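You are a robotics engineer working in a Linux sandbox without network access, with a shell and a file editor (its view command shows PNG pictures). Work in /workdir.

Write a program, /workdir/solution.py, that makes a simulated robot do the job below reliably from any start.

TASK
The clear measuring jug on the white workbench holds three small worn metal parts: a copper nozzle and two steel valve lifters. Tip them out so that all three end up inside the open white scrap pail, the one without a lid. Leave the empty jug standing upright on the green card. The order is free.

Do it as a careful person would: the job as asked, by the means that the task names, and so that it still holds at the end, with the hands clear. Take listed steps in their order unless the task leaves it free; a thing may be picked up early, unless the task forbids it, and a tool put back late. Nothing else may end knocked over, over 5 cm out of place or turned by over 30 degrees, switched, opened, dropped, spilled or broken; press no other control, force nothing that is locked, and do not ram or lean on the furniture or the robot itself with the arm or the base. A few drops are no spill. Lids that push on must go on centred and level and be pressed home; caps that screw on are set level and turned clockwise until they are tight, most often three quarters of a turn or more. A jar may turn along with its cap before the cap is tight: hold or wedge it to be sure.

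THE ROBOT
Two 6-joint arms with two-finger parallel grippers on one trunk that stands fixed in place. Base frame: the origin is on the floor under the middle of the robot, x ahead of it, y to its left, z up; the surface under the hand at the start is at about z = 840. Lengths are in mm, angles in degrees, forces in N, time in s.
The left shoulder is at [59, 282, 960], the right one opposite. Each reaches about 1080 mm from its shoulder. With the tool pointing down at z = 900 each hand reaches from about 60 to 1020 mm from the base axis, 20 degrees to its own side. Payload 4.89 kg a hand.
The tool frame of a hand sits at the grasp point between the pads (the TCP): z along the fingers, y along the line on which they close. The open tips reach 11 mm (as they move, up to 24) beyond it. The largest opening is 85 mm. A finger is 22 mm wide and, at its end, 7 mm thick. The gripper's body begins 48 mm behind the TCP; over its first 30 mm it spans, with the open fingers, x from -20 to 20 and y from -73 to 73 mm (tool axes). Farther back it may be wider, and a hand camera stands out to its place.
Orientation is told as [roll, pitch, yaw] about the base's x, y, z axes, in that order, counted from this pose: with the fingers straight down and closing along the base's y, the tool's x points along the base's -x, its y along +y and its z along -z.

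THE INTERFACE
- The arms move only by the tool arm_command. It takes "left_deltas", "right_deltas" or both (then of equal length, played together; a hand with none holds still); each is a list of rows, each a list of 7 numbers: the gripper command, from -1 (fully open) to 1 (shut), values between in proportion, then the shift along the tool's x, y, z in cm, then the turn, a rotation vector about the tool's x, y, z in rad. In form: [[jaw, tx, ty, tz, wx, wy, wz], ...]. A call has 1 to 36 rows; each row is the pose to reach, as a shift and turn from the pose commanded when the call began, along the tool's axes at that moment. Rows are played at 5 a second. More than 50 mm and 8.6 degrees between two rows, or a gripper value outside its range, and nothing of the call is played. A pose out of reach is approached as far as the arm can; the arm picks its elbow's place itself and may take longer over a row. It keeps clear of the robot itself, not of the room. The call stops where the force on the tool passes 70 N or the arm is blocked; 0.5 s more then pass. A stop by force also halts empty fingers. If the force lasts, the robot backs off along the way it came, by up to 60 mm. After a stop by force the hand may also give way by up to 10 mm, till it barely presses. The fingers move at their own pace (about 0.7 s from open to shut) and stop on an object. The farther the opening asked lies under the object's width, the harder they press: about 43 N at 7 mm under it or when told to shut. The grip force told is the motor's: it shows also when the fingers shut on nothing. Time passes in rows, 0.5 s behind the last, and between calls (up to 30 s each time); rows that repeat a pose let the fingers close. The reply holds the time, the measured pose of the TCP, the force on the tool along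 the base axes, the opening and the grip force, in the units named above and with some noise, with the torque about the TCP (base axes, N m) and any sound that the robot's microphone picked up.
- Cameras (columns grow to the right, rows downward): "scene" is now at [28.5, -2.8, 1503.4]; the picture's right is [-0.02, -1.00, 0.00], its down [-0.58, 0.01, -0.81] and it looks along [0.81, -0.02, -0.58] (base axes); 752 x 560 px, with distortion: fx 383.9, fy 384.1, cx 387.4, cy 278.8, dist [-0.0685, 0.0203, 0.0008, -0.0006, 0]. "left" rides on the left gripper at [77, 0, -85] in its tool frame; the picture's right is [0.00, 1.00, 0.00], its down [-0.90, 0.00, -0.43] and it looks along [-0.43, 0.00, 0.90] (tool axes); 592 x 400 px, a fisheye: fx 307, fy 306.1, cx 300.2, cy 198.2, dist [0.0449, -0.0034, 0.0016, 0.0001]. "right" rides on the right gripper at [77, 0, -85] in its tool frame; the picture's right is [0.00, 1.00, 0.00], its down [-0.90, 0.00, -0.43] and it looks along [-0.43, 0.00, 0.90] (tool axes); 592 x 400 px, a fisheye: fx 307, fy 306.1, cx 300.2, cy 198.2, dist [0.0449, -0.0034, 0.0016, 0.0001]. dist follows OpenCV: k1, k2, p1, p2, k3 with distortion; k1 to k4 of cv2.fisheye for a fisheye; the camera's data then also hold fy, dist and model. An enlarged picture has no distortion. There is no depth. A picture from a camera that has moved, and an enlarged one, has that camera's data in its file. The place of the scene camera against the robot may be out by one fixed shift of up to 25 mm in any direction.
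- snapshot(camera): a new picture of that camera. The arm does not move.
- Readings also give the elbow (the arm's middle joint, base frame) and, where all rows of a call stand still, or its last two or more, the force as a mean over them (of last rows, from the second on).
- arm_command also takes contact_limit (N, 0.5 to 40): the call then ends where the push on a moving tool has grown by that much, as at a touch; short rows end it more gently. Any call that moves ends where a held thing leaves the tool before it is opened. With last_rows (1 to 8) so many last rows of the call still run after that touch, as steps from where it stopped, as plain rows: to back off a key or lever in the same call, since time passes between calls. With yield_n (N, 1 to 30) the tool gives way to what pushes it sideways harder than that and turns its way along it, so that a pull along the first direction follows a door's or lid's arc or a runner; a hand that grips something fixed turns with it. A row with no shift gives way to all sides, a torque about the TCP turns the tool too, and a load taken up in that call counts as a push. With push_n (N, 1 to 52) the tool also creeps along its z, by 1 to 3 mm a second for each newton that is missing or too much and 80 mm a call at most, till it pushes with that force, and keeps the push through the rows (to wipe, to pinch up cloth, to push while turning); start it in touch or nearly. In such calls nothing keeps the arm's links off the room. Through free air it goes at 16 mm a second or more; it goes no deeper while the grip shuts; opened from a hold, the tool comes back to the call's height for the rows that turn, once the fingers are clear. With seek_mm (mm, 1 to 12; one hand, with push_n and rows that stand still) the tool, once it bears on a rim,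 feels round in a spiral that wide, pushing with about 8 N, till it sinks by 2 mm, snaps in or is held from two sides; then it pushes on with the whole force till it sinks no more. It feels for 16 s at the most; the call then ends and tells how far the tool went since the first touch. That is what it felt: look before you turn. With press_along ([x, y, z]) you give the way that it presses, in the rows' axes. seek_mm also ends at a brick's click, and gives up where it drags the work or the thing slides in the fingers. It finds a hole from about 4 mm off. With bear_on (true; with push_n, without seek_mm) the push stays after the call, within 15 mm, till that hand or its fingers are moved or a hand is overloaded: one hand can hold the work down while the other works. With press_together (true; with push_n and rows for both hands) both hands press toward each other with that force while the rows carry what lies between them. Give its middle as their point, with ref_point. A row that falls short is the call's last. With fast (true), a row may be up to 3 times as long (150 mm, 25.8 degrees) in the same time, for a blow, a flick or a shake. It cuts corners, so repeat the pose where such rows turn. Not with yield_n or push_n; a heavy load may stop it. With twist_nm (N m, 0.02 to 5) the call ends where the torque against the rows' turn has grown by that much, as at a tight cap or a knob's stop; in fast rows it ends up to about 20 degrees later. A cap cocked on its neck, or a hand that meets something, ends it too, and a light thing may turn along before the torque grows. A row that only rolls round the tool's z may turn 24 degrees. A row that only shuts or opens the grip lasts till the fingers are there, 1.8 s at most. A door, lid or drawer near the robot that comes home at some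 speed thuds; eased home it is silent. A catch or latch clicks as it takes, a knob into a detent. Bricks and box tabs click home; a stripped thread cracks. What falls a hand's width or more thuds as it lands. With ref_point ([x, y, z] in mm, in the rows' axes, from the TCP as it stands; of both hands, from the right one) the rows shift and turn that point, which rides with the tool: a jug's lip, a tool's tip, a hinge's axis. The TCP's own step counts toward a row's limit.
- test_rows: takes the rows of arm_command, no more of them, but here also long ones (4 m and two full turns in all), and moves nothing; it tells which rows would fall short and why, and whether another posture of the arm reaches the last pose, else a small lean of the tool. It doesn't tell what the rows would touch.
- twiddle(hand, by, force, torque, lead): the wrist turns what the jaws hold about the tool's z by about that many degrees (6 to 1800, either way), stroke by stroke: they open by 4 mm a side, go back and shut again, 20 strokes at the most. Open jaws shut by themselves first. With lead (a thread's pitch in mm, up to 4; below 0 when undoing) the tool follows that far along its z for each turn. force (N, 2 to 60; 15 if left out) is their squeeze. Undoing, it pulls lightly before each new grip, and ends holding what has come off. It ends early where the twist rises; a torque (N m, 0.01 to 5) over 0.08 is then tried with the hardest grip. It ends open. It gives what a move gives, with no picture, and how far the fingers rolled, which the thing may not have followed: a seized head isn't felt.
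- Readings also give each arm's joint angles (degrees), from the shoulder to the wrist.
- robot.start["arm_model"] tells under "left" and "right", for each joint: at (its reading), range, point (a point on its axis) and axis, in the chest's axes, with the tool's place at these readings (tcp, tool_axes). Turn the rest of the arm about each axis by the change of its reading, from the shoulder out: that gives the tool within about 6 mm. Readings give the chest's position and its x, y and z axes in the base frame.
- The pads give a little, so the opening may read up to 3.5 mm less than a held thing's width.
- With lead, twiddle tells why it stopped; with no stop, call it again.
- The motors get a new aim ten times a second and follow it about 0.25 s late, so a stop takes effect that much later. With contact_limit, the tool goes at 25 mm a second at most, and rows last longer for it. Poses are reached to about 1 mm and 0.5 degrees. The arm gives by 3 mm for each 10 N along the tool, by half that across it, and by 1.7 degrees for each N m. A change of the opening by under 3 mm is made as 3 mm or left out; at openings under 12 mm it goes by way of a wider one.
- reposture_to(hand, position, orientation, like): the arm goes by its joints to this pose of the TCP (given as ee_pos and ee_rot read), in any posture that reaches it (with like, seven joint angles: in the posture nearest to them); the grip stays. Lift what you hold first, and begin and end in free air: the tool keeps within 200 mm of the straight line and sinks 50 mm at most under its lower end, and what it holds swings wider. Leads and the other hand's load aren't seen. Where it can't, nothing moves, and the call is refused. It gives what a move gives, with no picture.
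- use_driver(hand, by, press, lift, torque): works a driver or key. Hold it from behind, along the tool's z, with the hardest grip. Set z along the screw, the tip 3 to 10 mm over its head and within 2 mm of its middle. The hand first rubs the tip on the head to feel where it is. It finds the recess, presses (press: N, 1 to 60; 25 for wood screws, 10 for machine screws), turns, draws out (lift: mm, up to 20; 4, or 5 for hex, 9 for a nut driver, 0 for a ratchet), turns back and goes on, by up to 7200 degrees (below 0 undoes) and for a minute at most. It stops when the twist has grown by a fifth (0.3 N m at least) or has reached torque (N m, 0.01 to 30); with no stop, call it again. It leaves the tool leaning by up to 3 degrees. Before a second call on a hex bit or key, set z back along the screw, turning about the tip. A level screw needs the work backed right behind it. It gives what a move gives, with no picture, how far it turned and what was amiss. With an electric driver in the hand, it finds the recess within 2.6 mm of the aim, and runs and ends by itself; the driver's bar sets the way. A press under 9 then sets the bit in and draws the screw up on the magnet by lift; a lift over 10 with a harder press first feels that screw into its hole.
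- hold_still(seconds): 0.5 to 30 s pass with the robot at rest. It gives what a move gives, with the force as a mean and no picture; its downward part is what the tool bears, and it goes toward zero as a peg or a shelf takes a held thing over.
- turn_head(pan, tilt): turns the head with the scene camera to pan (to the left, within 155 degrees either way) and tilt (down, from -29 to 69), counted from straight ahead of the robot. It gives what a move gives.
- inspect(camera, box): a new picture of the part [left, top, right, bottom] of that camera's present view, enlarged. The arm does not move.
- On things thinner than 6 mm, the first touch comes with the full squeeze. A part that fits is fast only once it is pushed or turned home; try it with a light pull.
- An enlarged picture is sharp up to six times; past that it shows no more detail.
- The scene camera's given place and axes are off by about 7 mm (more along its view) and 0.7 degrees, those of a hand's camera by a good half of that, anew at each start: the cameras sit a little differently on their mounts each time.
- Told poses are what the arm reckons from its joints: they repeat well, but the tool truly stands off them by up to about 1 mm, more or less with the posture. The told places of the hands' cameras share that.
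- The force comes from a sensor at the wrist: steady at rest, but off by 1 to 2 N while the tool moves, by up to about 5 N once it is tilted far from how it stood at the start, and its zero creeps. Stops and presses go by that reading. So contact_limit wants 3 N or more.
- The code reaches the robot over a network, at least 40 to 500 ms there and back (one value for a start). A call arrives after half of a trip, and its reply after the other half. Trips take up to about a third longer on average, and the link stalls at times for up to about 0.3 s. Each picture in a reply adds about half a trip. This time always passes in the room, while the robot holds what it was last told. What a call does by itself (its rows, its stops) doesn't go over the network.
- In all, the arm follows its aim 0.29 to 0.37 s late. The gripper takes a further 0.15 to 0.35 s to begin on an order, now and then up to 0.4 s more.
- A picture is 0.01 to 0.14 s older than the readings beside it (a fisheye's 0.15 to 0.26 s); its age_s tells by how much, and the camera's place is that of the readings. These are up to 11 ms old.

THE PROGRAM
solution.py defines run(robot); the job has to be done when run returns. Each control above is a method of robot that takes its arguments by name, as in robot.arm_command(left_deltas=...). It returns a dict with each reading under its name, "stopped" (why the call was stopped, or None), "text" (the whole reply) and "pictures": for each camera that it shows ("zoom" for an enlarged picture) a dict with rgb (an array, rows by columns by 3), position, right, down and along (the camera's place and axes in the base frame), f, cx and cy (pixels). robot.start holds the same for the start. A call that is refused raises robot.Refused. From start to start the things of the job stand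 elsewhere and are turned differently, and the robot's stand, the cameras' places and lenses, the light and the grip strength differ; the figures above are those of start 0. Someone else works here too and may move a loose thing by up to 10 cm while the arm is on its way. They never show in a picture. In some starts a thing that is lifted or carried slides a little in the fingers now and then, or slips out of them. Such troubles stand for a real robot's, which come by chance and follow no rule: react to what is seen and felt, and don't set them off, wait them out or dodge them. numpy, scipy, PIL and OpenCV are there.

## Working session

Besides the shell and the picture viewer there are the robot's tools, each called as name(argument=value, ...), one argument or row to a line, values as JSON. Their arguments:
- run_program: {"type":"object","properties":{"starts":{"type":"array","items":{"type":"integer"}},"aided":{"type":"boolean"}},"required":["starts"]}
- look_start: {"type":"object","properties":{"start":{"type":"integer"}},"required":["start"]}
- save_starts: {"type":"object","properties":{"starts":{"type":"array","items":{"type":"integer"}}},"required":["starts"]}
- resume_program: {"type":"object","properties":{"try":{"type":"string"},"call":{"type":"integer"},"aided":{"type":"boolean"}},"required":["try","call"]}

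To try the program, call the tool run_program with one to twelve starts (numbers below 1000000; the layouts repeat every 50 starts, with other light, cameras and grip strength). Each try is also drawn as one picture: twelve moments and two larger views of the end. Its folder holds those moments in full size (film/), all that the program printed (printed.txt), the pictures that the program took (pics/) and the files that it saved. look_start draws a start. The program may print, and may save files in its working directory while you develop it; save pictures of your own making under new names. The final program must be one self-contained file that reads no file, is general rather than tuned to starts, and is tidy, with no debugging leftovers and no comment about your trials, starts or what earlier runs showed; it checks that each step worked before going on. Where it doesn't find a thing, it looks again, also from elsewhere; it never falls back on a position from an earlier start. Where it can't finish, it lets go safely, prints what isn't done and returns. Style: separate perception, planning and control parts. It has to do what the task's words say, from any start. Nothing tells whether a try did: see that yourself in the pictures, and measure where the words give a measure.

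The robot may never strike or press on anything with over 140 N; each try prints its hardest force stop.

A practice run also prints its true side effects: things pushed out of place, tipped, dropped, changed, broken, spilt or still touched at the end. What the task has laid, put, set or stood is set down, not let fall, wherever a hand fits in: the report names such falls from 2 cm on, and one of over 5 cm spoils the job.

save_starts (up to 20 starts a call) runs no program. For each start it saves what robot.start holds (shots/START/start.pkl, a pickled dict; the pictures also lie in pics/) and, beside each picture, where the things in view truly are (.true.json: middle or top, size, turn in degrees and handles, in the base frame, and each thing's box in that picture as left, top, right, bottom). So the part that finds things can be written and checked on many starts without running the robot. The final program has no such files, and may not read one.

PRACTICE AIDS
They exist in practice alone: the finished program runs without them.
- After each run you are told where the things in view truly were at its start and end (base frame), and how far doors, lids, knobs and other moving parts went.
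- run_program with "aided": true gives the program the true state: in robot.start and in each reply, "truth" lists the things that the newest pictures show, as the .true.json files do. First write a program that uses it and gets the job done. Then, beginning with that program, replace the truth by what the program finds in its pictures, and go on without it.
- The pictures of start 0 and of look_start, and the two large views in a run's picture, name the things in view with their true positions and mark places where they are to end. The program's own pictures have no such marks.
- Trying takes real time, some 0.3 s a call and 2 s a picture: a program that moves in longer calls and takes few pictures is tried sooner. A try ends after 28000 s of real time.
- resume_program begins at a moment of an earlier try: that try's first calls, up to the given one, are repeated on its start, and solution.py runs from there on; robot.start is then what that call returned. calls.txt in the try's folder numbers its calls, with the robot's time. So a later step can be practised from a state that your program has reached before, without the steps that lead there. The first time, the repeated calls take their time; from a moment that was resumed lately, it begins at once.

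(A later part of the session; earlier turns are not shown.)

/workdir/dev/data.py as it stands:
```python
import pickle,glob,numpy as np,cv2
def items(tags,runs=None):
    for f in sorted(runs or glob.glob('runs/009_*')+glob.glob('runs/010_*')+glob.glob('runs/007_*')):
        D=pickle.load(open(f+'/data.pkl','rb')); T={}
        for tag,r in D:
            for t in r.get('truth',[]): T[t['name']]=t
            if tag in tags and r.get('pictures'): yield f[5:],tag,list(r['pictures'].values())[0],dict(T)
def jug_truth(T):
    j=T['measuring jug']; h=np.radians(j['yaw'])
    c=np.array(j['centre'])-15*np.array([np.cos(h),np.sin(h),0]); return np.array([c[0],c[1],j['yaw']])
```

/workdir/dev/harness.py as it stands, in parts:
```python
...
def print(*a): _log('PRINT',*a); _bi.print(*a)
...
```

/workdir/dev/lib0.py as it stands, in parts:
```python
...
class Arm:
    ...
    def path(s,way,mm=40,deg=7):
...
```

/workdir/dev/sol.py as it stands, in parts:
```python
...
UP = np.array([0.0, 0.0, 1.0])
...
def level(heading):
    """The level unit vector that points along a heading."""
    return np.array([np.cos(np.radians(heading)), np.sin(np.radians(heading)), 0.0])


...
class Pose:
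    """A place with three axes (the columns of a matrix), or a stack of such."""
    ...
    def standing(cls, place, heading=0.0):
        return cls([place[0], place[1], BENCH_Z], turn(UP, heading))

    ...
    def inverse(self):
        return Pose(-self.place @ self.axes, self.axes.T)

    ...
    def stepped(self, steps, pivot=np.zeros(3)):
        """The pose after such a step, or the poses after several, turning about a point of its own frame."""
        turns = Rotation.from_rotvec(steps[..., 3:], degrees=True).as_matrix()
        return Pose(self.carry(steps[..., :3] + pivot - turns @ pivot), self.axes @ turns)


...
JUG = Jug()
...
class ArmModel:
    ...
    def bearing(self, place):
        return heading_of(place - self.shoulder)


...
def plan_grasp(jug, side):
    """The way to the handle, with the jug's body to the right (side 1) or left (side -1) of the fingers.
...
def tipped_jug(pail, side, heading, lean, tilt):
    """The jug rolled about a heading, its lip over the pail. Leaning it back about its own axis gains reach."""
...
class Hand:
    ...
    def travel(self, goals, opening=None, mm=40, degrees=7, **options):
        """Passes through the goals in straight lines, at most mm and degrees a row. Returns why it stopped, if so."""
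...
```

run_program(
  starts=[22,23,24,25,26,27,28,29,30,31],
  aided=true,
)

```text
start 22: the program ran to its end; ended at 107 s after 76 calls; force stops 0; side effects: none; picture: runs/013_start22/film.png
truly, at the start (base frame, mm): torch nozzle middle [750.0, 134.0, 870.0], turned -45.0 degrees; white scrap pail middle [975.0, 28.0, 937.0], turned -117.0 degrees; valve lifter middle [737.0, 182.0, 869.0], turned -45.0 degrees; valve lifter middle [779.0, 168.0, 869.0], turned -45.0 degrees; measuring jug middle [746.0, 173.0, 912.0], turned 135.0 degrees; green parts card middle [553.0, 13.0, 840.0], turned -87.0 degrees
truly, at the end (base frame, mm): torch nozzle middle [941.0, 24.0, 852.0], turned 82.0 degrees; white scrap pail middle [984.0, 10.0, 937.0], turned -113.0 degrees; valve lifter middle [967.0, -34.0, 868.0], turned -116.0 degrees; valve lifter middle [977.0, 59.0, 868.0], turned 145.0 degrees; measuring jug middle [552.0, 13.0, 913.0], turned 77.0 degrees; green parts card middle [553.0, 13.0, 840.0], turned -87.0 degrees; black bottle cap middle [892.0, 347.0, 1152.0], turned -82.0 degrees
True True

start 23: the program ran to its end; ended at 114 s after 76 calls; force stops 0; side effects: none; picture: runs/013_start23/film.png
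truly, at the start (base frame, mm): torch nozzle middle [714.0, 170.0, 870.0], turned -45.0 degrees; white scrap pail middle [940.0, 64.0, 937.0], turned -117.0 degrees; valve lifter middle [701.0, 218.0, 869.0], turned -45.0 degrees; valve lifter middle [744.0, 204.0, 869.0], turned -45.0 degrees; measuring jug middle [711.0, 209.0, 912.0], turned 135.0 degrees; green parts card middle [549.0, -38.0, 840.0], turned -156.0 degrees
truly, at the end (base frame, mm): torch nozzle middle [949.0, 114.0, 852.0], turned 78.0 degrees; white scrap pail middle [936.0, 63.0, 937.0], turned -118.0 degrees; valve lifter middle [929.0, 80.0, 853.0], turned 152.0 degrees; valve lifter middle [923.0, 42.0, 853.0], turned -121.0 degrees; measuring jug middle [549.0, -33.0, 913.0], turned 72.0 degrees; green parts card middle [549.0, -38.0, 840.0], turned -156.0 degrees; black bottle cap middle [856.0, 382.0, 1152.0], turned -82.0 degrees; cola bottle middle [856.0, 382.0, 992.0], turned -82.0 degrees
truly, parts that move: first aid cabinet door turns from 0 (shut) to 105 (open) degrees: 0 at the start, 0 to 0 on the way, 0 at the end
True True

start 24: the program ran to its end; ended at 135 s after 79 calls; force stops 0; side effects: none; picture: runs/013_start24/film.png
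truly, at the start (base frame, mm): torch nozzle middle [750.0, 205.0, 870.0], turned -45.0 degrees; white scrap pail middle [975.0, 99.0, 937.0], turned -117.0 degrees; valve lifter middle [737.0, 253.0, 869.0], turned -45.0 degrees; valve lifter middle [779.0, 239.0, 869.0], turned -45.0 degrees; measuring jug middle [746.0, 244.0, 912.0], turned 135.0 degrees; green parts card middle [593.0, 14.0, 840.0], turned -28.0 degrees
truly, at the end (base frame, mm): torch nozzle middle [932.0, 106.0, 852.0], turned 157.0 degrees; white scrap pail middle [969.0, 68.0, 937.0], turned -129.0 degrees; valve lifter middle [963.0, 6.0, 868.0], turned -18.0 degrees; valve lifter middle [968.0, 32.0, 853.0], turned 91.0 degrees; measuring jug middle [589.0, 28.0, 913.0], turned 75.0 degrees; green parts card middle [593.0, 14.0, 840.0], turned -28.0 degrees; black bottle cap middle [892.0, 417.0, 1152.0], turned -82.0 degrees
truly, parts that move: first aid cabinet door turns from 0 (shut) to 105 (open) degrees: 0 at the start, 0 to 0 on the way, 0 at the end
True True

start 25: the program ran to its end; ended at 136 s after 82 calls; force stops 0; side effects: none; picture: runs/013_start25/film.png
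truly, at the start (base frame, mm): torch nozzle middle [749.0, 205.0, 870.0], turned -45.0 degrees; white scrap pail middle [975.0, 99.0, 937.0], turned -117.0 degrees; valve lifter middle [737.0, 253.0, 869.0], turned -45.0 degrees; valve lifter middle [779.0, 239.0, 869.0], turned -45.0 degrees; measuring jug middle [746.0, 244.0, 912.0], turned 135.0 degrees; green parts card middle [588.0, 88.0, 840.0], turned 55.0 degrees
truly, at the end (base frame, mm): torch nozzle middle [986.0, 121.0, 852.0], turned -102.0 degrees; white scrap pail middle [972.0, 99.0, 937.0], turned -118.0 degrees; valve lifter middle [941.0, 113.0, 853.0], turned -24.0 degrees; valve lifter middle [1029.0, 90.0, 853.0], turned 171.0 degrees; measuring jug middle [582.0, 87.0, 913.0], turned 84.0 degrees; green parts card middle [588.0, 88.0, 840.0], turned 55.0 degrees; black bottle cap middle [891.0, 418.0, 1152.0], turned -82.0 degrees
truly, parts that move: first aid cabinet door turns from 0 (shut) to 105 (open) degrees: 0 at the start, 0 to 0 on the way, 0 at the end
True True

start 26: the program ran to its end; ended at 134 s after 76 calls; force stops 0; side effects: none; picture: runs/013_start26/film.png
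truly, at the start (base frame, mm): torch nozzle middle [749.0, 205.0, 870.0], turned -45.0 degrees; white scrap pail middle [975.0, 99.0, 937.0], turned -117.0 degrees; valve lifter middle [737.0, 253.0, 869.0], turned -45.0 degrees; valve lifter middle [779.0, 239.0, 869.0], turned -45.0 degrees; measuring jug middle [746.0, 244.0, 912.0], turned 135.0 degrees; green parts card middle [629.0, -47.0, 840.0], turned -76.0 degrees
truly, at the end (base frame, mm): torch nozzle middle [945.0, 53.0, 852.0], turned 1.0 degrees; white scrap pail middle [982.0, 83.0, 937.0], turned -116.0 degrees; valve lifter middle [972.0, 119.0, 853.0], turned -47.0 degrees; valve lifter middle [988.0, 59.0, 853.0], turned 167.0 degrees; measuring jug middle [627.0, -44.0, 913.0], turned 76.0 degrees; green parts card middle [629.0, -47.0, 840.0], turned -76.0 degrees; black bottle cap middle [891.0, 418.0, 1152.0], turned -82.0 degrees
truly, parts that move: first aid cabinet door turns from 0 (shut) to 105 (open) degrees: 0 at the start, 0 to 0 on the way, 0 at the end
True True

start 27: the program ran to its end; ended at 105 s after 79 calls; force stops 0; side effects: none; picture: runs/013_start27/film.png
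truly, at the start (base frame, mm): torch nozzle middle [749.0, 135.0, 870.0], turned -45.0 degrees; white scrap pail middle [975.0, 29.0, 937.0], turned -117.0 degrees; valve lifter middle [737.0, 183.0, 869.0], turned -45.0 degrees; valve lifter middle [779.0, 169.0, 869.0], turned -45.0 degrees; measuring jug middle [746.0, 173.0, 912.0], turned 135.0 degrees; green parts card middle [596.0, 21.0, 840.0], turned 175.0 degrees
truly, at the end (base frame, mm): torch nozzle middle [1013.0, 18.0, 852.0], turned -135.0 degrees; white scrap pail middle [975.0, -11.0, 937.0], turned -124.0 degrees; valve lifter middle [974.0, -21.0, 853.0], turned 174.0 degrees; valve lifter middle [1018.0, -33.0, 853.0], turned -77.0 degrees; measuring jug middle [594.0, 30.0, 913.0], turned 79.0 degrees; green parts card middle [596.0, 21.0, 840.0], turned 175.0 degrees; black bottle cap middle [891.0, 347.0, 1152.0], turned -82.0 degrees
True True

start 28: the program ran to its end; ended at 108 s after 76 calls; force stops 0; side effects: none; picture: runs/013_start28/film.png
truly, at the start (base frame, mm): torch nozzle middle [749.0, 135.0, 870.0], turned -45.0 degrees; white scrap pail middle [975.0, 29.0, 937.0], turned -117.0 degrees; valve lifter middle [737.0, 183.0, 869.0], turned -45.0 degrees; valve lifter middle [779.0, 169.0, 869.0], turned -45.0 degrees; measuring jug middle [746.0, 173.0, 912.0], turned 135.0 degrees; green parts card middle [607.0, -51.0, 840.0], turned 108.0 degrees
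truly, at the end (base frame, mm): torch nozzle middle [1002.0, 18.0, 852.0], turned 134.0 degrees; white scrap pail middle [958.0, 7.0, 937.0], turned -123.0 degrees; valve lifter middle [915.0, -35.0, 868.0], turned 119.0 degrees; valve lifter middle [952.0, -27.0, 853.0], turned 145.0 degrees; measuring jug middle [603.0, -47.0, 913.0], turned 72.0 degrees; green parts card middle [607.0, -51.0, 840.0], turned 108.0 degrees; black bottle cap middle [891.0, 347.0, 1152.0], turned -82.0 degrees
True True

start 29: the program ran to its end; ended at 135 s after 76 calls; force stops 0; side effects: none; picture: runs/013_start29/film.png
truly, at the start (base frame, mm): torch nozzle middle [714.0, 170.0, 870.0], turned -45.0 degrees; white scrap pail middle [940.0, 64.0, 937.0], turned -117.0 degrees; valve lifter middle [701.0, 218.0, 869.0], turned -45.0 degrees; valve lifter middle [744.0, 204.0, 869.0], turned -45.0 degrees; measuring jug middle [711.0, 209.0, 912.0], turned 135.0 degrees; green parts card middle [614.0, 52.0, 840.0], turned 96.0 degrees
truly, at the end (base frame, mm): torch nozzle middle [881.0, 56.0, 852.0], turned 167.0 degrees; white scrap pail middle [935.0, 47.0, 937.0], turned -115.0 degrees; valve lifter middle [908.0, 33.0, 853.0], turned -159.0 degrees; valve lifter middle [968.0, 74.0, 853.0], turned -124.0 degrees; measuring jug middle [607.0, 52.0, 913.0], turned 85.0 degrees; green parts card middle [614.0, 52.0, 840.0], turned 96.0 degrees; black bottle cap middle [856.0, 382.0, 1152.0], turned -82.0 degrees; cola bottle middle [856.0, 382.0, 992.0], turned -82.0 degrees
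truly, parts that move: first aid cabinet door turns from 0 (shut) to 105 (open) degrees: 0 at the start, 0 to 0 on the way, 0 at the end
True True

start 30: the program ran to its end; ended at 143 s after 79 calls; force stops 0; side effects: none; picture: runs/013_start30/film.png
truly, at the start (base frame, mm): torch nozzle middle [714.0, 170.0, 870.0], turned -45.0 degrees; white scrap pail middle [940.0, 64.0, 937.0], turned -117.0 degrees; valve lifter middle [701.0, 218.0, 869.0], turned -45.0 degrees; valve lifter middle [744.0, 204.0, 869.0], turned -45.0 degrees; measuring jug middle [711.0, 208.0, 912.0], turned 135.0 degrees; green parts card middle [611.0, -91.0, 840.0], turned -66.0 degrees; black bottle cap middle [856.0, 382.0, 1152.0], turned -82.0 degrees
truly, at the end (base frame, mm): torch nozzle middle [916.0, 13.0, 852.0], turned 30.0 degrees; white scrap pail middle [940.0, 33.0, 937.0], turned -119.0 degrees; valve lifter middle [936.0, 84.0, 853.0], turned 76.0 degrees; valve lifter middle [965.0, 25.0, 853.0], turned 9.0 degrees; measuring jug middle [613.0, -83.0, 913.0], turned 70.0 degrees; green parts card middle [611.0, -91.0, 840.0], turned -66.0 degrees; black bottle cap middle [856.0, 382.0, 1152.0], turned -82.0 degrees; cola bottle middle [856.0, 382.0, 992.0], turned -82.0 degrees
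truly, parts that move: first aid cabinet door turns from 0 (shut) to 105 (open) degrees: 0 at the start, 0 to 0 on the way, 0 at the end
True True

start 31: the program ran to its end; ended at 107 s after 76 calls; force stops 0; side effects: none; picture: runs/013_start31/film.png
truly, at the start (base frame, mm): torch nozzle middle [749.0, 205.0, 870.0], turned -45.0 degrees; white scrap pail middle [975.0, 99.0, 937.0], turned -117.0 degrees; valve lifter middle [737.0, 253.0, 869.0], turned -45.0 degrees; valve lifter middle [779.0, 239.0, 869.0], turned -45.0 degrees; measuring jug middle [746.0, 244.0, 912.0], turned 135.0 degrees; green parts card middle [535.0, 49.0, 840.0], turned 149.0 degrees
truly, at the end (base frame, mm): torch nozzle middle [937.0, 106.0, 852.0], turned 160.0 degrees; white scrap pail middle [955.0, 63.0, 937.0], turned -124.0 degrees; valve lifter middle [951.0, 85.0, 853.0], turned 158.0 degrees; valve lifter middle [930.0, 12.0, 853.0], turned 62.0 degrees; measuring jug middle [539.0, 61.0, 913.0], turned 79.0 degrees; green parts card middle [535.0, 49.0, 840.0], turned 149.0 degrees; black bottle cap middle [891.0, 418.0, 1152.0], turned -82.0 degrees
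truly, parts that move: first aid cabinet door turns from 0 (shut) to 105 (open) degrees: 0 at the start, 0 to 0 on the way, 0 at the end
True True
```

```bash
cd /workdir && grep -h "MOVED" runs/013*/log.txt | cut -c20-100 | head -20; sed -n '30,62p' runs/013_start27/calls.txt | cut -c1-110; python3 - <<'E'
import glob,sys
sys.path.insert(0,'dev')
from data import *
out=[]
for r in sorted(glob.glob('runs/009_*')+glob.glob('runs/010_*')+glob.glob('runs/007_*')):
    L=[T['white scrap pail']['centre'] for _,_,_,T in items(['scene','peer','p130'],[r])]; out.append((np.array(L[-1])-L[0])[:2].astype(int).tolist())
print(out)
E
```

```text
rap pail [975.0, 28.0, 937.0] [984.0, 10.0, 937.0] -117.0 -113.0
rap pail [940.0, 64.0, 937.0] [936.0, 63.0, 937.0] -117.0 -118.0
rap pail [975.0, 99.0, 937.0] [969.0, 68.0, 937.0] -117.0 -129.0
rap pail [975.0, 99.0, 937.0] [972.0, 99.0, 937.0] -117.0 -118.0
rap pail [975.0, 99.0, 937.0] [982.0, 83.0, 937.0] -117.0 -116.0
rap pail [975.0, 29.0, 937.0] [975.0, -11.0, 937.0] -117.0 -124.0
rap pail [975.0, 29.0, 937.0] [958.0, 7.0, 937.0] -117.0 -123.0
rap pail [940.0, 64.0, 937.0] [935.0, 47.0, 937.0] -117.0 -115.0
rap pail [940.0, 64.0, 937.0] [940.0, 33.0, 937.0] -117.0 -119.0
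rap pail [975.0, 99.0, 937.0] [955.0, 63.0, 937.0] -117.0 -124.0
30 30.1 s hold_still
31 31.6 s arm_command
32 32.9 s arm_command
33 34.5 s hold_still
34 37.0 s arm_command
35 39.6 s arm_command
36 41.1 s hold_still
37 44.2 s arm_command
38 44.3 s snapshot
39 44.3 s inspect
40 47.3 s arm_command
41 47.4 s snapshot
42 47.4 s inspect
43 51.2 s arm_command
44 54.3 s arm_command
45 54.4 s snapshot
46 54.4 s inspect
47 62.6 s arm_command
48 65.1 s arm_command
49 71.1 s arm_command
50 72.7 s hold_still
51 73.6 s arm_command
52 73.7 s snapshot
53 73.7 s inspect
54 74.8 s arm_command
55 74.8 s snapshot
56 74.9 s inspect
57 77.0 s arm_command
58 77.0 s snapshot
59 77.1 s inspect
60 80.3 s arm_command
61 81.4 s arm_command
62 81.5 s snapshot
[[4, -28], [6, -10], [2, 1], [4, -17], [-4, -9], [1, 1], [-1, -6], [-2, -2], [3, -10], [-7, -32], [-2, -10], [-2, -2], [0, 0], [2, 0], [4, -3], [0, -6], [-16, -29], [-2, -19], [9, -22]]
```

```bash
cd /workdir && cat > dev/x2.py <<'E'

np.set_printoptions(precision=0,suppress=True,linewidth=200)
def run(robot):
    L=open('log.txt','w')
    w=Hand(robot,'left'); w.opening=0; w.camera_up=True
    r=robot.snapshot(camera='scene'); T={t['name']:t for t in r['truth']}
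    pail=Pose.standing(T['white scrap pail']['centre']); jug=Pose.standing([0,0],135)
    hold=plan_grasp(jug,1).pinch.inverse()@jug.stepped(np.array([0,0,0,0,-2.5,0]),JUG.PINCH)
    h=w.model.bearing(pail.place)+5; B=np.array([level(h-90),level(h),UP])
    tool=lambda t: tipped_jug(pail,1,h,8,t)@hold.inverse()
    w.travel([tool(t) for t in (80,84,88,91,93)])
    def look():
        r=robot.snapshot(camera='left'); P=[B@(np.array(t['centre'])-pail.place) for t in r['truth'] if t['name'][:3] in('tor','val')]
        q=[B@(np.array(t['centre'])-pail.place) for t in r['truth'] if 'scrap' in t['name']]
        return r,np.array(P),q
    prev=None
    for t in np.arange(94,112,1.):
        w.travel([tool(t)])
        for k in range(14):
            r,P,q=look(); print(t,w.reading['time'],k,P.ravel(),q,r['text'][:30].replace('\n',' '),file=L,flush=True)
            moving=prev is not None and (P.shape!=prev.shape or abs(P-prev).max()>(7 if k==0 else 1.5)); prev=P
            if not moving: break
        if len(P)==0 or P[:,2].max()<100: break
    r=robot.snapshot(camera='scene'); print([t['centre'] for t in r['truth'] if 'scrap' in t['name']],pail.place,file=L,flush=True)
E
cat dev/sol.py dev/x2.py > solution.py
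```

```text
(no output)
```

resume_program(
  try="013_start27",
  call=44,
  aided=true,
)

```text
start 27: the program ran to its end; ended at 68 s after 38 calls; force stops 0; side effects: jug tipped; jug is still touched; picture: runs/014_start27/film.png
truly, at the start (base frame, mm): torch nozzle middle [749.0, 135.0, 870.0], turned -45.0 degrees; white scrap pail middle [975.0, 29.0, 937.0], turned -117.0 degrees; valve lifter middle [737.0, 183.0, 869.0], turned -45.0 degrees; valve lifter middle [779.0, 169.0, 869.0], turned -45.0 degrees; measuring jug middle [746.0, 173.0, 912.0], turned 135.0 degrees; green parts card middle [596.0, 21.0, 840.0], turned 175.0 degrees
truly, at the end (base frame, mm): white scrap pail middle [979.0, -2.0, 937.0], turned -111.0 degrees; measuring jug middle [988.0, 146.0, 1155.0], turned -133.0 degrees; green parts card middle [596.0, 21.0, 840.0], turned 175.0 degrees; dented drink can middle [938.0, 245.0, 907.0], turned -82.0 degrees; cola bottle middle [891.0, 347.0, 992.0], turned -82.0 degrees; white bearing box middle [1051.0, 164.0, 870.0], turned -82.0 degrees; yellow wire reel middle [1037.0, -214.0, 1026.0], turned -82.0 degrees; water pump middle [1177.0, 274.0, 885.0], turned 25.0 degrees
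truly, parts that move: engine fan turns from 0 (shut) to 360 (open) degrees: -0 at the start, -0 to -0 on the way, -0 at the end
```

```bash
cd /workdir && cat $(ls -d runs/* | tail -1)/log.txt | cut -c1-150
```

```text
94.0 56.2 0 [-178.  -22.  254. -178.   -8.  266. -179.    9.  255.] [array([ 0.,  0., 97.])] taken
95.0 57.2 0 [-178.  -23.  257. -178.   -8.  269. -179.    8.  257.] [array([ 0.,  0., 97.])] taken
96.0 58.2 0 [-177.  -23.  259. -176.   -7.  270. -177.    9.  259.] [array([ 0.,  0., 97.])] taken
97.0 59.2 0 [-177.  -24.  261. -176.   -8.  273. -177.    9.  261.] [array([ 0.,  0., 97.])] taken
98.0 60.2 0 [-175.  -23.  262. -175.   -9.  274. -176.    8.  262.] [array([ 0.,  0., 97.])] taken
99.0 61.2 0 [-174.  -23.  264. -173.   -8.  276. -175.    9.  265.] [array([ 0.,  0., 97.])] taken
100.0 62.2 0 [-174.  -23.  267. -173.   -9.  278. -175.    8.  267.] [array([ 0.,  0., 97.])] taken
101.0 63.3 0 [-173.  -24.  268. -171.   -8.  279. -174.    8.  268.] [array([ 0.,  0., 97.])] taken
102.0 64.3 0 [-172.  -25.  269. -171.   -9.  281. -174.    7.  270.] [array([ 0.,  0., 97.])] taken
103.0 65.3 0 [-171.  -25.  271. -170.   -9.  282. -173.    7.  271.] [array([ 0.,  0., 97.])] taken
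104.0 66.3 0 [-170.  -24.  274. -169.  -10.  285. -172.    7.  274.] [array([ 0.,  0., 97.])] taken
105.0 67.3 0 [-48. -26. 238. -36. -11. 218. -30.   5. 201.] [array([ 0.,  0., 97.])] taken
105.0 67.3 1 [-11. -18. 195.   3. -12. 153.   7.   3. 129.] [array([ 0.,  0., 97.])] taken
105.0 67.3 2 [ 30. -10.  87.  48. -22.  30.  46.  11.  45.] [array([ 0.,  0., 97.])] taken
105.0 67.3 3 [ 19.  20.  99.  55. -27.  33.] [array([16.,  5., 98.])] taken
105.0 67.3 4 [  0.  55.  71.  53. -21.  16.] [array([30.,  6., 98.])] taken
105.0 67.3 5 [  1.  57.  27.  54. -18.  15.] [array([30.,  9., 98.])] taken
105.0 67.3 6 [  5.  31.  23.  54. -15.  14.] [array([30.,  9., 97.])] taken
105.0 67.3 7 [ -1.   5.  22.  54. -13.  13.] [array([30.,  9., 97.])] taken
105.0 67.3 8 [ -3. -15.  15.  54. -13.  13.] [array([30.,  9., 97.])] taken
105.0 67.3 9 [ -1. -18.  12.  54. -13.  13.] [array([30.,  9., 97.])] taken
105.0 67.3 10 [  1. -19.  12.  54. -13.  13.] [array([30.,  9., 97.])] taken
105.0 67.3 11 [  1. -19.  12.  54. -13.  13.] [array([30.,  9., 97.])] taken
[[979.0, -2.0, 937.0]] [975.  29. 840.]
```

```bash
cd /workdir && cat > dev/x2.py <<'E'

np.set_printoptions(precision=0,suppress=True,linewidth=200)
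LIP_SHORT=45.
def run(robot):
    L=open('log.txt','w')
    w=Hand(robot,'left'); w.opening=0; w.camera_up=True
    r=robot.snapshot(camera='scene'); T={t['name']:t for t in r['truth']}
    pail=Pose.standing(T['white scrap pail']['centre']); jug=Pose.standing([0,0],135)
    hold=plan_grasp(jug,1).pinch.inverse()@jug.stepped(np.array([0,0,0,0,-2.5,0]),JUG.PINCH)
    h=w.model.bearing(pail.place)+5; B=np.array([level(h-90),level(h),UP])
    tool=lambda t,s=0: tipped_jug(pail,1,h,8,t).stepped(np.array([0,0,s,0,0,0.]))@hold.inverse()
    w.travel([tool(t) for t in (80,84,88,91,93)])
    def look():
        r=robot.snapshot(camera='left'); P=[B@(np.array(t['centre'])-pail.place) for t in r['truth'] if t['name'][:3] in('tor','val')]
        q=[B@(np.array(t['centre'])-pail.place) for t in r['truth'] if 'scrap' in t['name']]
        return r,np.array(P),q
    prev=None; A=8
    for t in np.arange(94,112,1.):
        w.travel([tool(t,A*(-1)**k) for k in range(6)]+[tool(t)])
        for k in range(14):
            r,P,q=look(); print(t,w.reading['time'],k,P.ravel(),q,[l for l in w.reading['text'].split('\n') if 'heard' in l],file=L,flush=True)
            moving=prev is not None and (P.shape!=prev.shape or abs(P-prev).max()>(7 if k==0 else 1.5)); prev=P
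            if not moving: break
        if len(P)==0 or P[:,2].max()<100: break
    r=robot.snapshot(camera='scene'); print([t['centre'] for t in r['truth'] if 'scrap' in t['name']],pail.place,file=L,flush=True)
E
cat dev/sol.py dev/x2.py > solution.py
```

```text
(no output)
```

resume_program(
  try="013_start27",
  call=44,
  aided=true,
)

```text
start 27: the program ran to its end; ended at 73 s after 21 calls; force stops 0; side effects: jug tipped; jug is still touched; picture: runs/015_start27/film.png
truly, at the start (base frame, mm): torch nozzle middle [749.0, 135.0, 870.0], turned -45.0 degrees; white scrap pail middle [975.0, 29.0, 937.0], turned -117.0 degrees; valve lifter middle [737.0, 183.0, 869.0], turned -45.0 degrees; valve lifter middle [779.0, 169.0, 869.0], turned -45.0 degrees; measuring jug middle [746.0, 173.0, 912.0], turned 135.0 degrees; green parts card middle [596.0, 21.0, 840.0], turned 175.0 degrees
truly, at the end (base frame, mm): white scrap pail middle [968.0, -12.0, 937.0], turned -117.0 degrees; measuring jug middle [985.0, 131.0, 1151.0], turned -142.0 degrees; green parts card middle [596.0, 21.0, 840.0], turned 175.0 degrees; dented drink can middle [938.0, 245.0, 907.0], turned -82.0 degrees; cola bottle middle [891.0, 347.0, 992.0], turned -82.0 degrees; white bearing box middle [1051.0, 164.0, 870.0], turned -82.0 degrees; yellow wire reel middle [1037.0, -214.0, 1026.0], turned -82.0 degrees; water pump middle [1177.0, 274.0, 885.0], turned 25.0 degrees
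```

```bash
cd /workdir && cat $(ls -d runs/* | tail -1)/log.txt | cut -c1-150
```

```text
94.0 57.4 0 [-158.  -22.  255. -158.   -7.  267. -159.    9.  256.] [array([ 0.,  0., 97.])] []
95.0 59.6 0 [-156.  -22.  257. -156.   -7.  268. -157.    9.  257.] [array([ 0.,  0., 97.])] []
96.0 61.8 0 [-156.  -23.  260. -156.   -8.  271. -157.    8.  260.] [array([ 0.,  0., 97.])] []
97.0 64.0 0 [-154.  -23.  260. -154.   -8.  271. -155.    9.  260.] [array([ 0.,  0., 97.])] []
98.0 66.2 0 [-154.  -24.  263. -154.   -8.  274. -156.    9.  263.] [array([ 0.,  0., 97.])] []
99.0 68.4 0 [-153.  -23.  264. -153.   -8.  276. -155.    9.  265.] [array([ 0.,  0., 97.])] []
100.0 70.6 0 [-117.  -31.  262. -114.  -13.  254. -123.    6.  258.] [array([ 0.,  0., 97.])] []
100.0 70.6 1 [-117.  -31.  262. -114.  -13.  254. -123.    6.  257.] [array([ 0.,  0., 97.])] []
101.0 72.9 0 [ 74. -40.  12.  46. -21.  13.   1. -14.  13.] [array([42.,  0., 97.])] ['heard: thud, thud']
101.0 72.9 1 [ 74. -40.  12.  46. -21.  13.   1. -14.  13.] [array([42.,  0., 97.])] ['heard: thud, thud']
[[968.0, -12.0, 937.0]] [975.  29. 840.]
```

```bash
cd /workdir; ls; ls dev; wc -l dev/sol.py; sed -n 1,420p dev/sol.py
```

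```text
dev
mont.py
pics
runs
shots
solution.py
start0
tab.py
v
base.py
data.py
data2.py
devhead.py
e1.py
e2.py
e3.py
e4.py
e5.py
harness.py
k1.py
k2.py
kin.py
lib0.py
o1.py
o2.py
o3.py
o4.py
o5.py
o6.py
o7.py
o8.py
p1.py
p2.py
p3.py
rel.py
show.py
show2.py
sol.py
sumlog.py
t1.py
t2.py
x1.py
x2.py
839 dev/sol.py
"""Tips the metal parts from the measuring jug into the open scrap pail and stands the jug on the green card.

One hand (the worker) pinches the jug's strap handle from the side and pours by rolling its wrist. The other
hand (the watcher) only lends its camera. Units are mm, degrees and N, in the base frame unless noted.
"""
import itertools
from collections import namedtuple

import cv2
import numpy as np
from scipy.ndimage import maximum_filter
from scipy.spatial.transform import Rotation

# ======================================================================================================
# Geometry
# ======================================================================================================

UP = np.array([0.0, 0.0, 1.0])
BENCH_Z = 840.0


def unit(vectors):
    return vectors / np.maximum(np.linalg.norm(vectors, axis=-1, keepdims=True), 1e-9)


def level(heading):
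    """The level unit vector that points along a heading."""
    return np.array([np.cos(np.radians(heading)), np.sin(np.radians(heading)), 0.0])


def heading_of(vector):
    return np.degrees(np.arctan2(vector[1], vector[0]))


def dip_of(vector):
    """The angle by which a vector points below the level."""
    return np.degrees(np.arctan2(-vector[2], np.hypot(vector[0], vector[1])))


def turn(axis, angle):
    return Rotation.from_rotvec(np.asarray(axis, float) * angle, degrees=True).as_matrix()


def apart(first, second):
    """The distance between two places as seen from above."""
    return np.hypot(first[0] - second[0], first[1] - second[1])


class Pose:
    """A place with three axes (the columns of a matrix), or a stack of such."""

    def __init__(self, place, axes):
        self.place, self.axes = np.asarray(place, float), np.asarray(axes, float)

    @classmethod
    def standing(cls, place, heading=0.0):
        return cls([place[0], place[1], BENCH_Z], turn(UP, heading))

    @property
    def heading(self):
        return heading_of(self.axes[:, 0])

    def __matmul__(self, other):
        return Pose(self.carry(other.place), self.axes @ other.axes)

    def __getitem__(self, index):
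        return Pose(self.place[index], self.axes[index])

    def carry(self, points):
        """Takes points from this pose's own frame to the outer frame."""
        return self.place + np.asarray(points, float) @ self.axes.T

    def inverse(self):
        return Pose(-self.place @ self.axes, self.axes.T)

    def shifted(self, shift):
        return Pose(self.place + shift, self.axes)

    def step_to(self, other):
        """The shift and the rotation vector that lead to another pose, in this pose's own axes."""
        step = self.inverse() @ other
        return np.r_[step.place, Rotation.from_matrix(step.axes).as_rotvec(degrees=True)]

    def stepped(self, steps, pivot=np.zeros(3)):
        """The pose after such a step, or the poses after several, turning about a point of its own frame."""
        turns = Rotation.from_rotvec(steps[..., 3:], degrees=True).as_matrix()
        return Pose(self.carry(steps[..., :3] + pivot - turns @ pivot), self.axes @ turns)


# ======================================================================================================
# Perception: outline models of the things, matched to the edges in a picture
# ======================================================================================================

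Sighting = namedtuple("Sighting", "pose score")


class Vessel:
    """A tapered open vessel. Its own frame stands under its axis, with z up and x away from the spout."""

    def __init__(self, name, foot, rim, height, cue, contrasts, least_score, spout=0.0):
        self.name, self.foot, self.rim, self.height, self.spout = name, foot, rim, height, spout
        self.cue, self.contrasts, self.least_score = np.float32(cue), contrasts, least_score
        self.radius = rim + spout

    def wall(self, angle, z):
        """Points on the wall, by their angle round the axis (rad) and their height."""
        off_spout = np.abs(angle % (2 * np.pi) - np.pi)
        bulge = np.exp(-(off_spout / 0.3) ** 2) * np.clip(1 - (self.height - z) / 80, 0, 1) ** 2
        radius = self.foot + (self.rim - self.foot) * z / self.height + self.spout * bulge
        return np.stack(np.broadcast_arrays(radius * np.cos(angle), radius * np.sin(angle), z), -1)

    def outline(self, eyes):
        """For each eye: the far rim, the near rim, the foot and both flanks, each with its expected contrast."""
        facing = np.arctan2(eyes[:, 1:2], eyes[:, :1])
        cone = self.foot + (self.rim - self.foot) * eyes[:, 2:] / self.height
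        half = np.arccos(np.clip(cone / np.hypot(eyes[:, :1], eyes[:, 1:2]), -0.95, 0.95))
        heights = np.linspace(0.03, 0.97, 13) * self.height
        curves = [self.wall(facing + np.pi + np.linspace(-1, 1, 29) * (np.pi - half), self.height),
                  self.wall(facing + np.linspace(-1, 1, 19) * half, self.height),
                  self.wall(facing + np.linspace(-1, 1, 17) * half, 2.0),
                  self.wall(facing + half, heights),
                  self.wall(facing - half, heights[::-1])]
        return list(zip(curves, self.contrasts))


class Jug(Vessel):
    """A vessel with a strap handle along its own x. Clear plastic shows as a bluish haze."""

    STRAP_HALF_WIDTH, STRAP_HALF_THICKNESS = 11.0, 4.5
    STRAP = np.array([[64, 0, 132], [70, 0, 132], [76, 0, 132], [82.4, 0, 131.4], [90.4, 0, 126.7], [95.1, 0, 118.7],
                      *np.linspace([95.7, 0, 111], [93, 0, 33], 11)])
    PINCH = np.array([95.0, 0.0, 83.0])

    def __init__(self):
        shape = dict(foot=49.3, rim=59.3, height=144.0, cue=(-0.5, -0.5, 1), contrasts=(1, 0.2, 1, 1, 1),
                     least_score=0.36)
        super().__init__("jug", spout=11.5, **shape)
        self.body = Vessel("jug", **shape)
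        self.radius = self.PINCH[0]

    def outline(self, eyes):
        along = unit(np.gradient(self.STRAP, axis=0))
        wide = np.array([0.0, self.STRAP_HALF_WIDTH, 0.0])
        thick = np.cross(along, [0.0, self.STRAP_HALF_THICKNESS, 0.0])
        outward = np.cross(along, self.STRAP - eyes[:, None])
        shares = unit(np.stack([outward @ wide, (outward * thick).sum(-1)], -1))
        edge = shares[..., :1] * wide + shares[..., 1:] * thick
        return super().outline(eyes) + [((self.STRAP + edge)[:, ::-1], 1), (self.STRAP - edge, 1)]


class Card:
    """A flat green rectangle, long along its own x."""

    name, length, width, height, radius = "green card", 200.0, 60.0, 0.0, 105.0
    cue, least_score = np.float32((-1, 1, 0)), 0.45

    def outline(self, eyes):
        corners = np.array([[1, 1, 0], [-1, 1, 0], [-1, -1, 0], [1, -1, 0], [1, 1, 0]]) * [self.length, self.width, 0] / 2
        return [(np.linspace(start, end, count)[None, 1:-1], 1)
                for start, end, count in zip(corners, corners[1:], (17, 9, 17, 9))]


JUG = Jug()
CARD = Card()
PAIL = Vessel("open pail", foot=77.0, rim=97.5, height=194.5, cue=(1 / 3, 1 / 3, 1 / 3),
              contrasts=(1, -1, 1, 0.5, 0.5), least_score=0.45)


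def project(picture, points):
    """The pixels (column, row) at which points show in a picture."""
    rays = np.asarray(points, float) - picture["position"]
    x, y, z = rays @ picture["right"], rays @ picture["down"], rays @ picture["along"]
    k = picture.get("dist")
    if picture.get("model") == "fisheye":
        off_axis = np.hypot(x, y) + 1e-9
        angle = np.arctan2(off_axis, z)
        gain = angle * np.polyval([*k[::-1], 1], angle ** 2) / off_axis
        u, v = x * gain, y * gain
    else:
        u, v = x / np.maximum(z, 1e-3), y / np.maximum(z, 1e-3)
        if k is not None:
            r2 = u * u + v * v
            gain = np.polyval([k[4], k[1], k[0], 1], r2)
            u, v = (u * gain + 2 * k[2] * u * v + k[3] * (r2 + 2 * u * u),
                    v * gain + 2 * k[3] * u * v + k[2] * (r2 + 2 * v * v))
    return np.stack([picture["f"] * u + picture["cx"], picture.get("fy", picture["f"]) * v + picture["cy"]], -1)


def box_round(picture, middle, radius):
    """The part [left, top, right, bottom] of a picture that shows a ball, or None if its middle is out of view."""
    size = np.array(picture["rgb"].shape[1::-1])
    centre = project(picture, middle)
    if np.any(centre < 0) or np.any(centre > size):
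        return None
    half = picture["f"] * radius / np.linalg.norm(middle - picture["position"])
    return [int(edge) for edge in (*np.maximum(centre - half, 0), *np.minimum(centre + half, size))]


def log_colours(picture):
    return np.log(picture["rgb"].astype(np.float32) + 15)


def patch(picture, pose, half_length, half_width, z=0.0):
    """The log colours of a rectangle in a pose's own x-y plane, one pixel to the mm, and each pixel's x and y."""
    x, y = np.meshgrid(np.arange(-half_length, half_length + 1), np.arange(-half_width, half_width + 1))
    pixels = project(picture, pose.carry(np.dstack([x, y, np.full(x.shape, z)]))).astype(np.float32)
    return cv2.remap(log_colours(picture), pixels, None, cv2.INTER_LINEAR, borderMode=cv2.BORDER_REPLICATE), x, y


def gradients(image, blur):
    image = cv2.GaussianBlur(image, (0, 0), blur)
    return cv2.Sobel(image, -1, 1, 0), cv2.Sobel(image, -1, 0, 1)


def lattice(x=0, y=0, z=0, about_x=0, about_y=0, about_z=0):
    """All combinations of the given shifts and turns, as steps for Pose.stepped."""
    values = [np.atleast_1d(value) for value in (x, y, z, about_x, about_y, about_z)]
    return np.stack(np.meshgrid(*values, indexing="ij"), -1).reshape(-1, 6).astype(float)


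class Edges:
    """The edges of one picture. Faint and strong edges count alike, so that a clear jug is seen among clutter."""

    def __init__(self, picture, cue):
        self.picture = picture
        colours = log_colours(picture)
        gx, gy = gradients(colours, 1.0)
        xx, yy, xy = (cv2.GaussianBlur(product.sum(-1), (0, 0), 1.0) for product in (gx * gx, gy * gy, gx * gy))
        energy = xx + yy + 4 * np.percentile(xx + yy, 25) + 1e-9
        gx, gy = gradients(colours @ cue, 1.8)
        slope = np.hypot(gx, gy)
        slope = np.hypot(slope, 2 * np.median(slope) + 1e-9)
        self.fields = {0.0: np.dstack([(xx - yy) / energy, 2 * xy / energy, gx / slope, gy / slope])}

    def field(self, blur_pixels):
        """For each pixel: the edge's direction (as a doubled angle) and the way in which the colour cue rises."""
        blur = round(2 * blur_pixels) / 2
        if blur not in self.fields:
            self.fields[blur] = cv2.GaussianBlur(self.fields[0.0], (0, 0), blur)
        return self.fields[blur]

    def scores(self, shape, poses, blur):
        """How well a shape's outline lies on edges (up to 1) in each of the poses, give or take blur mm."""
        eyes = np.einsum("kji,kj->ki", poses.axes, self.picture["position"] - poses.place)
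        field = self.field(blur * self.picture["f"] / np.median(np.linalg.norm(eyes, axis=1)))
        support = []
        for curve, contrast in shape.outline(eyes):
            pixels = project(self.picture, poses.place[:, None] + curve @ poses.axes.transpose(0, 2, 1))
            tangent = unit(np.gradient(pixels, axis=1))
            nx, ny = tangent[..., 1], -tangent[..., 0]
            seen = cv2.remap(field, pixels.astype(np.float32), None, cv2.INTER_LINEAR)
            aligned = seen[..., 0] * (nx * nx - ny * ny) + seen[..., 1] * 2 * nx * ny
            support.append((aligned + contrast * (seen[..., 2] * nx + seen[..., 3] * ny)) / 2)
        return np.concatenate(support, axis=1).mean(axis=1)

    def best(self, shape, poses, blur):
        scores = self.scores(shape, poses, blur)
        return Sighting(poses[scores.argmax()], scores.max())

    def refine(self, shape, pose, strides, blurs, pivot=np.zeros(3)):
        """Climbs to the best pose nearby, from coarse to fine. A stride of 0 holds that freedom fixed."""
        steps = lattice(*[(0, -stride, stride) if stride else 0 for stride in strides])
        for blur in blurs:
            for _ in range(12):
                poses = pose.stepped(steps * max(blur, 0.5), pivot)
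                scores = self.scores(shape, poses, blur)
                pose = poses[scores.argmax()]
                if scores.argmax() == 0:
                    break
        return Sighting(pose, scores.max())

    def peaks(self, shape, middle, reach, headings=(0,), stride=7, count=8):
        """The most promising places for a shape that stands on the bench within reach of middle."""
        spread = np.arange(-reach, reach + 1, stride)
        poses = Pose.standing(middle).stepped(lattice(x=spread, y=spread, about_z=headings))
        pixels = project(self.picture, poses.place)
        in_view = np.flatnonzero(((pixels > 0) & (pixels < self.picture["rgb"].shape[1::-1])).all(axis=1))
        scores = np.zeros(len(pixels))
        for start in range(0, len(in_view), 4000):
            batch = in_view[start:start + 4000]
            scores[batch] = self.scores(shape, poses[batch], stride / 2)
        scores = scores.reshape(len(spread), len(spread), -1)
        tops = np.flatnonzero((scores > 0) & (scores == maximum_filter(scores, (5, 5, 2 * len(headings)))))
        return [poses[top] for top in tops[np.argsort(-scores.ravel()[tops])][:count]]


def best_sighting(shape, sightings):
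    return max((seen for seen in sightings if seen.score >= shape.least_score), key=lambda seen: seen.score,
               default=None)


def find_pail(picture, middle, reach):
    """The open pail: a light rim round a dark inside. Its height is left free, as the camera's place isn't exact."""
    edges = Edges(picture, PAIL.cue)
    return best_sighting(PAIL, [edges.refine(PAIL, pose, (1, 1, 1.5, 0, 0, 0), (3, 2, 1))
                                for pose in edges.peaks(PAIL, middle, reach)])


def find_jug(picture, middle, reach, pail):
    """The standing jug, clear of the pail: first its round body, then the heading of its handle."""
    edges = Edges(picture, JUG.cue)
    sightings = []
    for pose in edges.peaks(JUG.body, middle, reach, count=12):
        pose = edges.refine(JUG.body, pose, (1, 1, 1.5, 0, 0, 0), (3, 2, 1)).pose
        if apart(pose.place, pail.place) > PAIL.rim + JUG.rim / 2:
            pose = edges.best(JUG, pose.stepped(lattice(about_z=np.arange(0, 360, 2))), 1.5).pose
            sightings.append(edges.refine(JUG, pose, (1, 1, 1.5, 0, 0, 1), (1.5, 1, 0)))
    return best_sighting(JUG, sightings)


def find_card(picture, middle, reach):
    edges = Edges(picture, CARD.cue)
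    sightings = [edges.refine(CARD, pose, (1, 1, 0, 0, 0, 0.6), (3, 2, 1))
                 for pose in edges.peaks(CARD, middle, reach, headings=np.arange(0, 180, 10), count=12)]
    return best_sighting(CARD, [seen for seen in sightings if is_light_green(picture, seen.pose)])


def is_light_green(picture, card):
    """Whether a rectangle is somewhat greener than the bench round it, against both red and blue."""
    colours, x, y = patch(picture, card, CARD.length / 2 + 15, CARD.width / 2 + 15)
    inside = (np.abs(x) < CARD.length / 2) & (np.abs(y) < CARD.width / 2)
    red, green, blue = np.median(colours[inside], axis=0) - np.median(colours[~inside], axis=0)
    return 0.04 < green - red < 0.35 and green - blue > 0


def find_held_jug(picture, expected):
    """The jug in the worker's fingers. It can slide between the pads and swivel about them."""
    edges = Edges(picture, JUG.cue)
    slides = lattice(y=np.arange(-24, 25, 4), z=np.arange(-36, 37, 4), about_x=np.arange(-24, 25, 3))
    poses = expected.stepped(slides, JUG.PINCH)
    leaders = np.argsort(-edges.scores(JUG, poses, 2.5))[:4]
    return best_sighting(JUG, [edges.refine(JUG, poses[leader], (0, 1, 1, 0.8, 0.6, 0.6), (2, 1, 0), JUG.PINCH)
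                               for leader in leaders])


# ======================================================================================================
# Planning: where the tool has to go
# ======================================================================================================

CAMERA_MOUNT = np.array([77.0, 0.0, -85.0])  # in the tool's frame
CAMERA_SLANT = 17.5  # a thing this far off the tool's z shows just clear of the fingers
CAMERA_UP_POSTURE = [20, 30, 0, 90, 0, -130, 30]  # joint angles with the wrist turned over, the camera on top
GRIP_DIP = 15.0  # the fingers point down by this much, which keeps the wrist off the bench
LEAST_DIP = 6.0
CARRY_HEIGHT = PAIL.height + 50  # of the jug's foot over the bench
HOVER_HEIGHT = 45.0
LIP_SHORT = 66.0  # the parts fly on, so the lip stays this far short of the pail's middle
LIP_HEIGHT = 18.0  # over the pail's rim
POUR_TILTS = [80, 84, 88, 91, 93, *np.arange(94, 110, 0.5), 111, 113, 115, 118, 121, 124]

Grasp = namedtuple("Grasp", "above before entry pinch")
Pour = namedtuple("Pour", "wait lead_in tip")


class ArmModel:
    """One arm's kinematics, to tell beforehand what it can reach."""

    def __init__(self, start, name):
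        model = start["arm_model"][name]
        chest = Pose(start["chest position"], np.transpose(start["chest axes"]))
        self.zero, self.limits = np.array(model["at"], float), np.array(model["range"], float)
        self.points, self.axes = chest.carry(model["point"]), unit(np.array(model["axis"], float)) @ chest.axes.T
        self.tool = chest @ Pose(model["tcp"], Rotation.from_matrix(np.transpose(model["tool_axes"])).as_matrix())
        self.shoulder = self.points[1]
        self.free = self.limits[:, 1] > self.limits[:, 0]

    def forward(self, joints):
        """The tool's pose, and how it shifts and turns for each joint (per rad)."""
        link, points, axes = Pose(np.zeros(3), np.eye(3)), [], []
        for point, axis, angle in zip(self.points, self.axes, joints - self.zero):
            points.append(link.carry(point))
            axes.append(link.axes @ axis)
            link = link.stepped(np.r_[0, 0, 0, axis * angle], point)
        tool = link @ self.tool
        return tool, np.c_[np.cross(axes, tool.place - points), axes].T * self.free

    def solve(self, goal, joints=CAMERA_UP_POSTURE):
        """The joint angles near the given ones that reach a pose well within their limits, or None."""
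        joints, weights = np.array(joints, float), np.array([1, 1, 1, 200, 200, 200])
        for _ in range(60):
            tool, jacobian = self.forward(joints)
            error = weights * np.r_[goal.place - tool.place, Rotation.from_matrix(goal.axes @ tool.axes.T).as_rotvec()]
            if np.linalg.norm(error) < 0.3:
                room = np.minimum(joints - self.limits[:, 0], self.limits[:, 1] - joints)
                return joints if room[self.free].min() > 12 else None
            jacobian = weights[:, None] * jacobian
            step = jacobian.T @ np.linalg.solve(jacobian @ jacobian.T + 25 * np.eye(6), error)
            joints += np.degrees(step) * min(1, 0.3 / np.abs(step).max())
        return None

    def reaches(self, poses):
        joints = CAMERA_UP_POSTURE
        for pose in poses:
            joints = self.solve(pose, joints)
            if joints is None:
                return False
        return True

    def bearing(self, place):
        return heading_of(place - self.shoulder)


def tool_axes(heading, dip, camera_up=True):
    """The fingers point along a heading, dipped below the level, and close sideways."""
    z = turn(level(heading + 90), dip) @ level(heading)
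    y = level(heading - 90 if camera_up else heading + 90)
    return np.c_[np.cross(y, z), y, z]


def viewing_pose(eye, target, camera_up):
    """The tool's pose that puts the hand's camera at eye and shows it the target."""
    sight = target - eye
    axes = tool_axes(heading_of(sight), dip_of(sight) + (-CAMERA_SLANT if camera_up else CAMERA_SLANT), camera_up)
    return Pose(eye - axes @ CAMERA_MOUNT, axes)


def plan_overlook(model, jug):
    """Looks down into the standing jug, with the fingers well over its rim."""
    middle = jug.carry([15, 0, JUG.height / 2])
    return viewing_pose(middle + 280 * UP - 135 * level(model.bearing(middle)), middle, camera_up=True)
```

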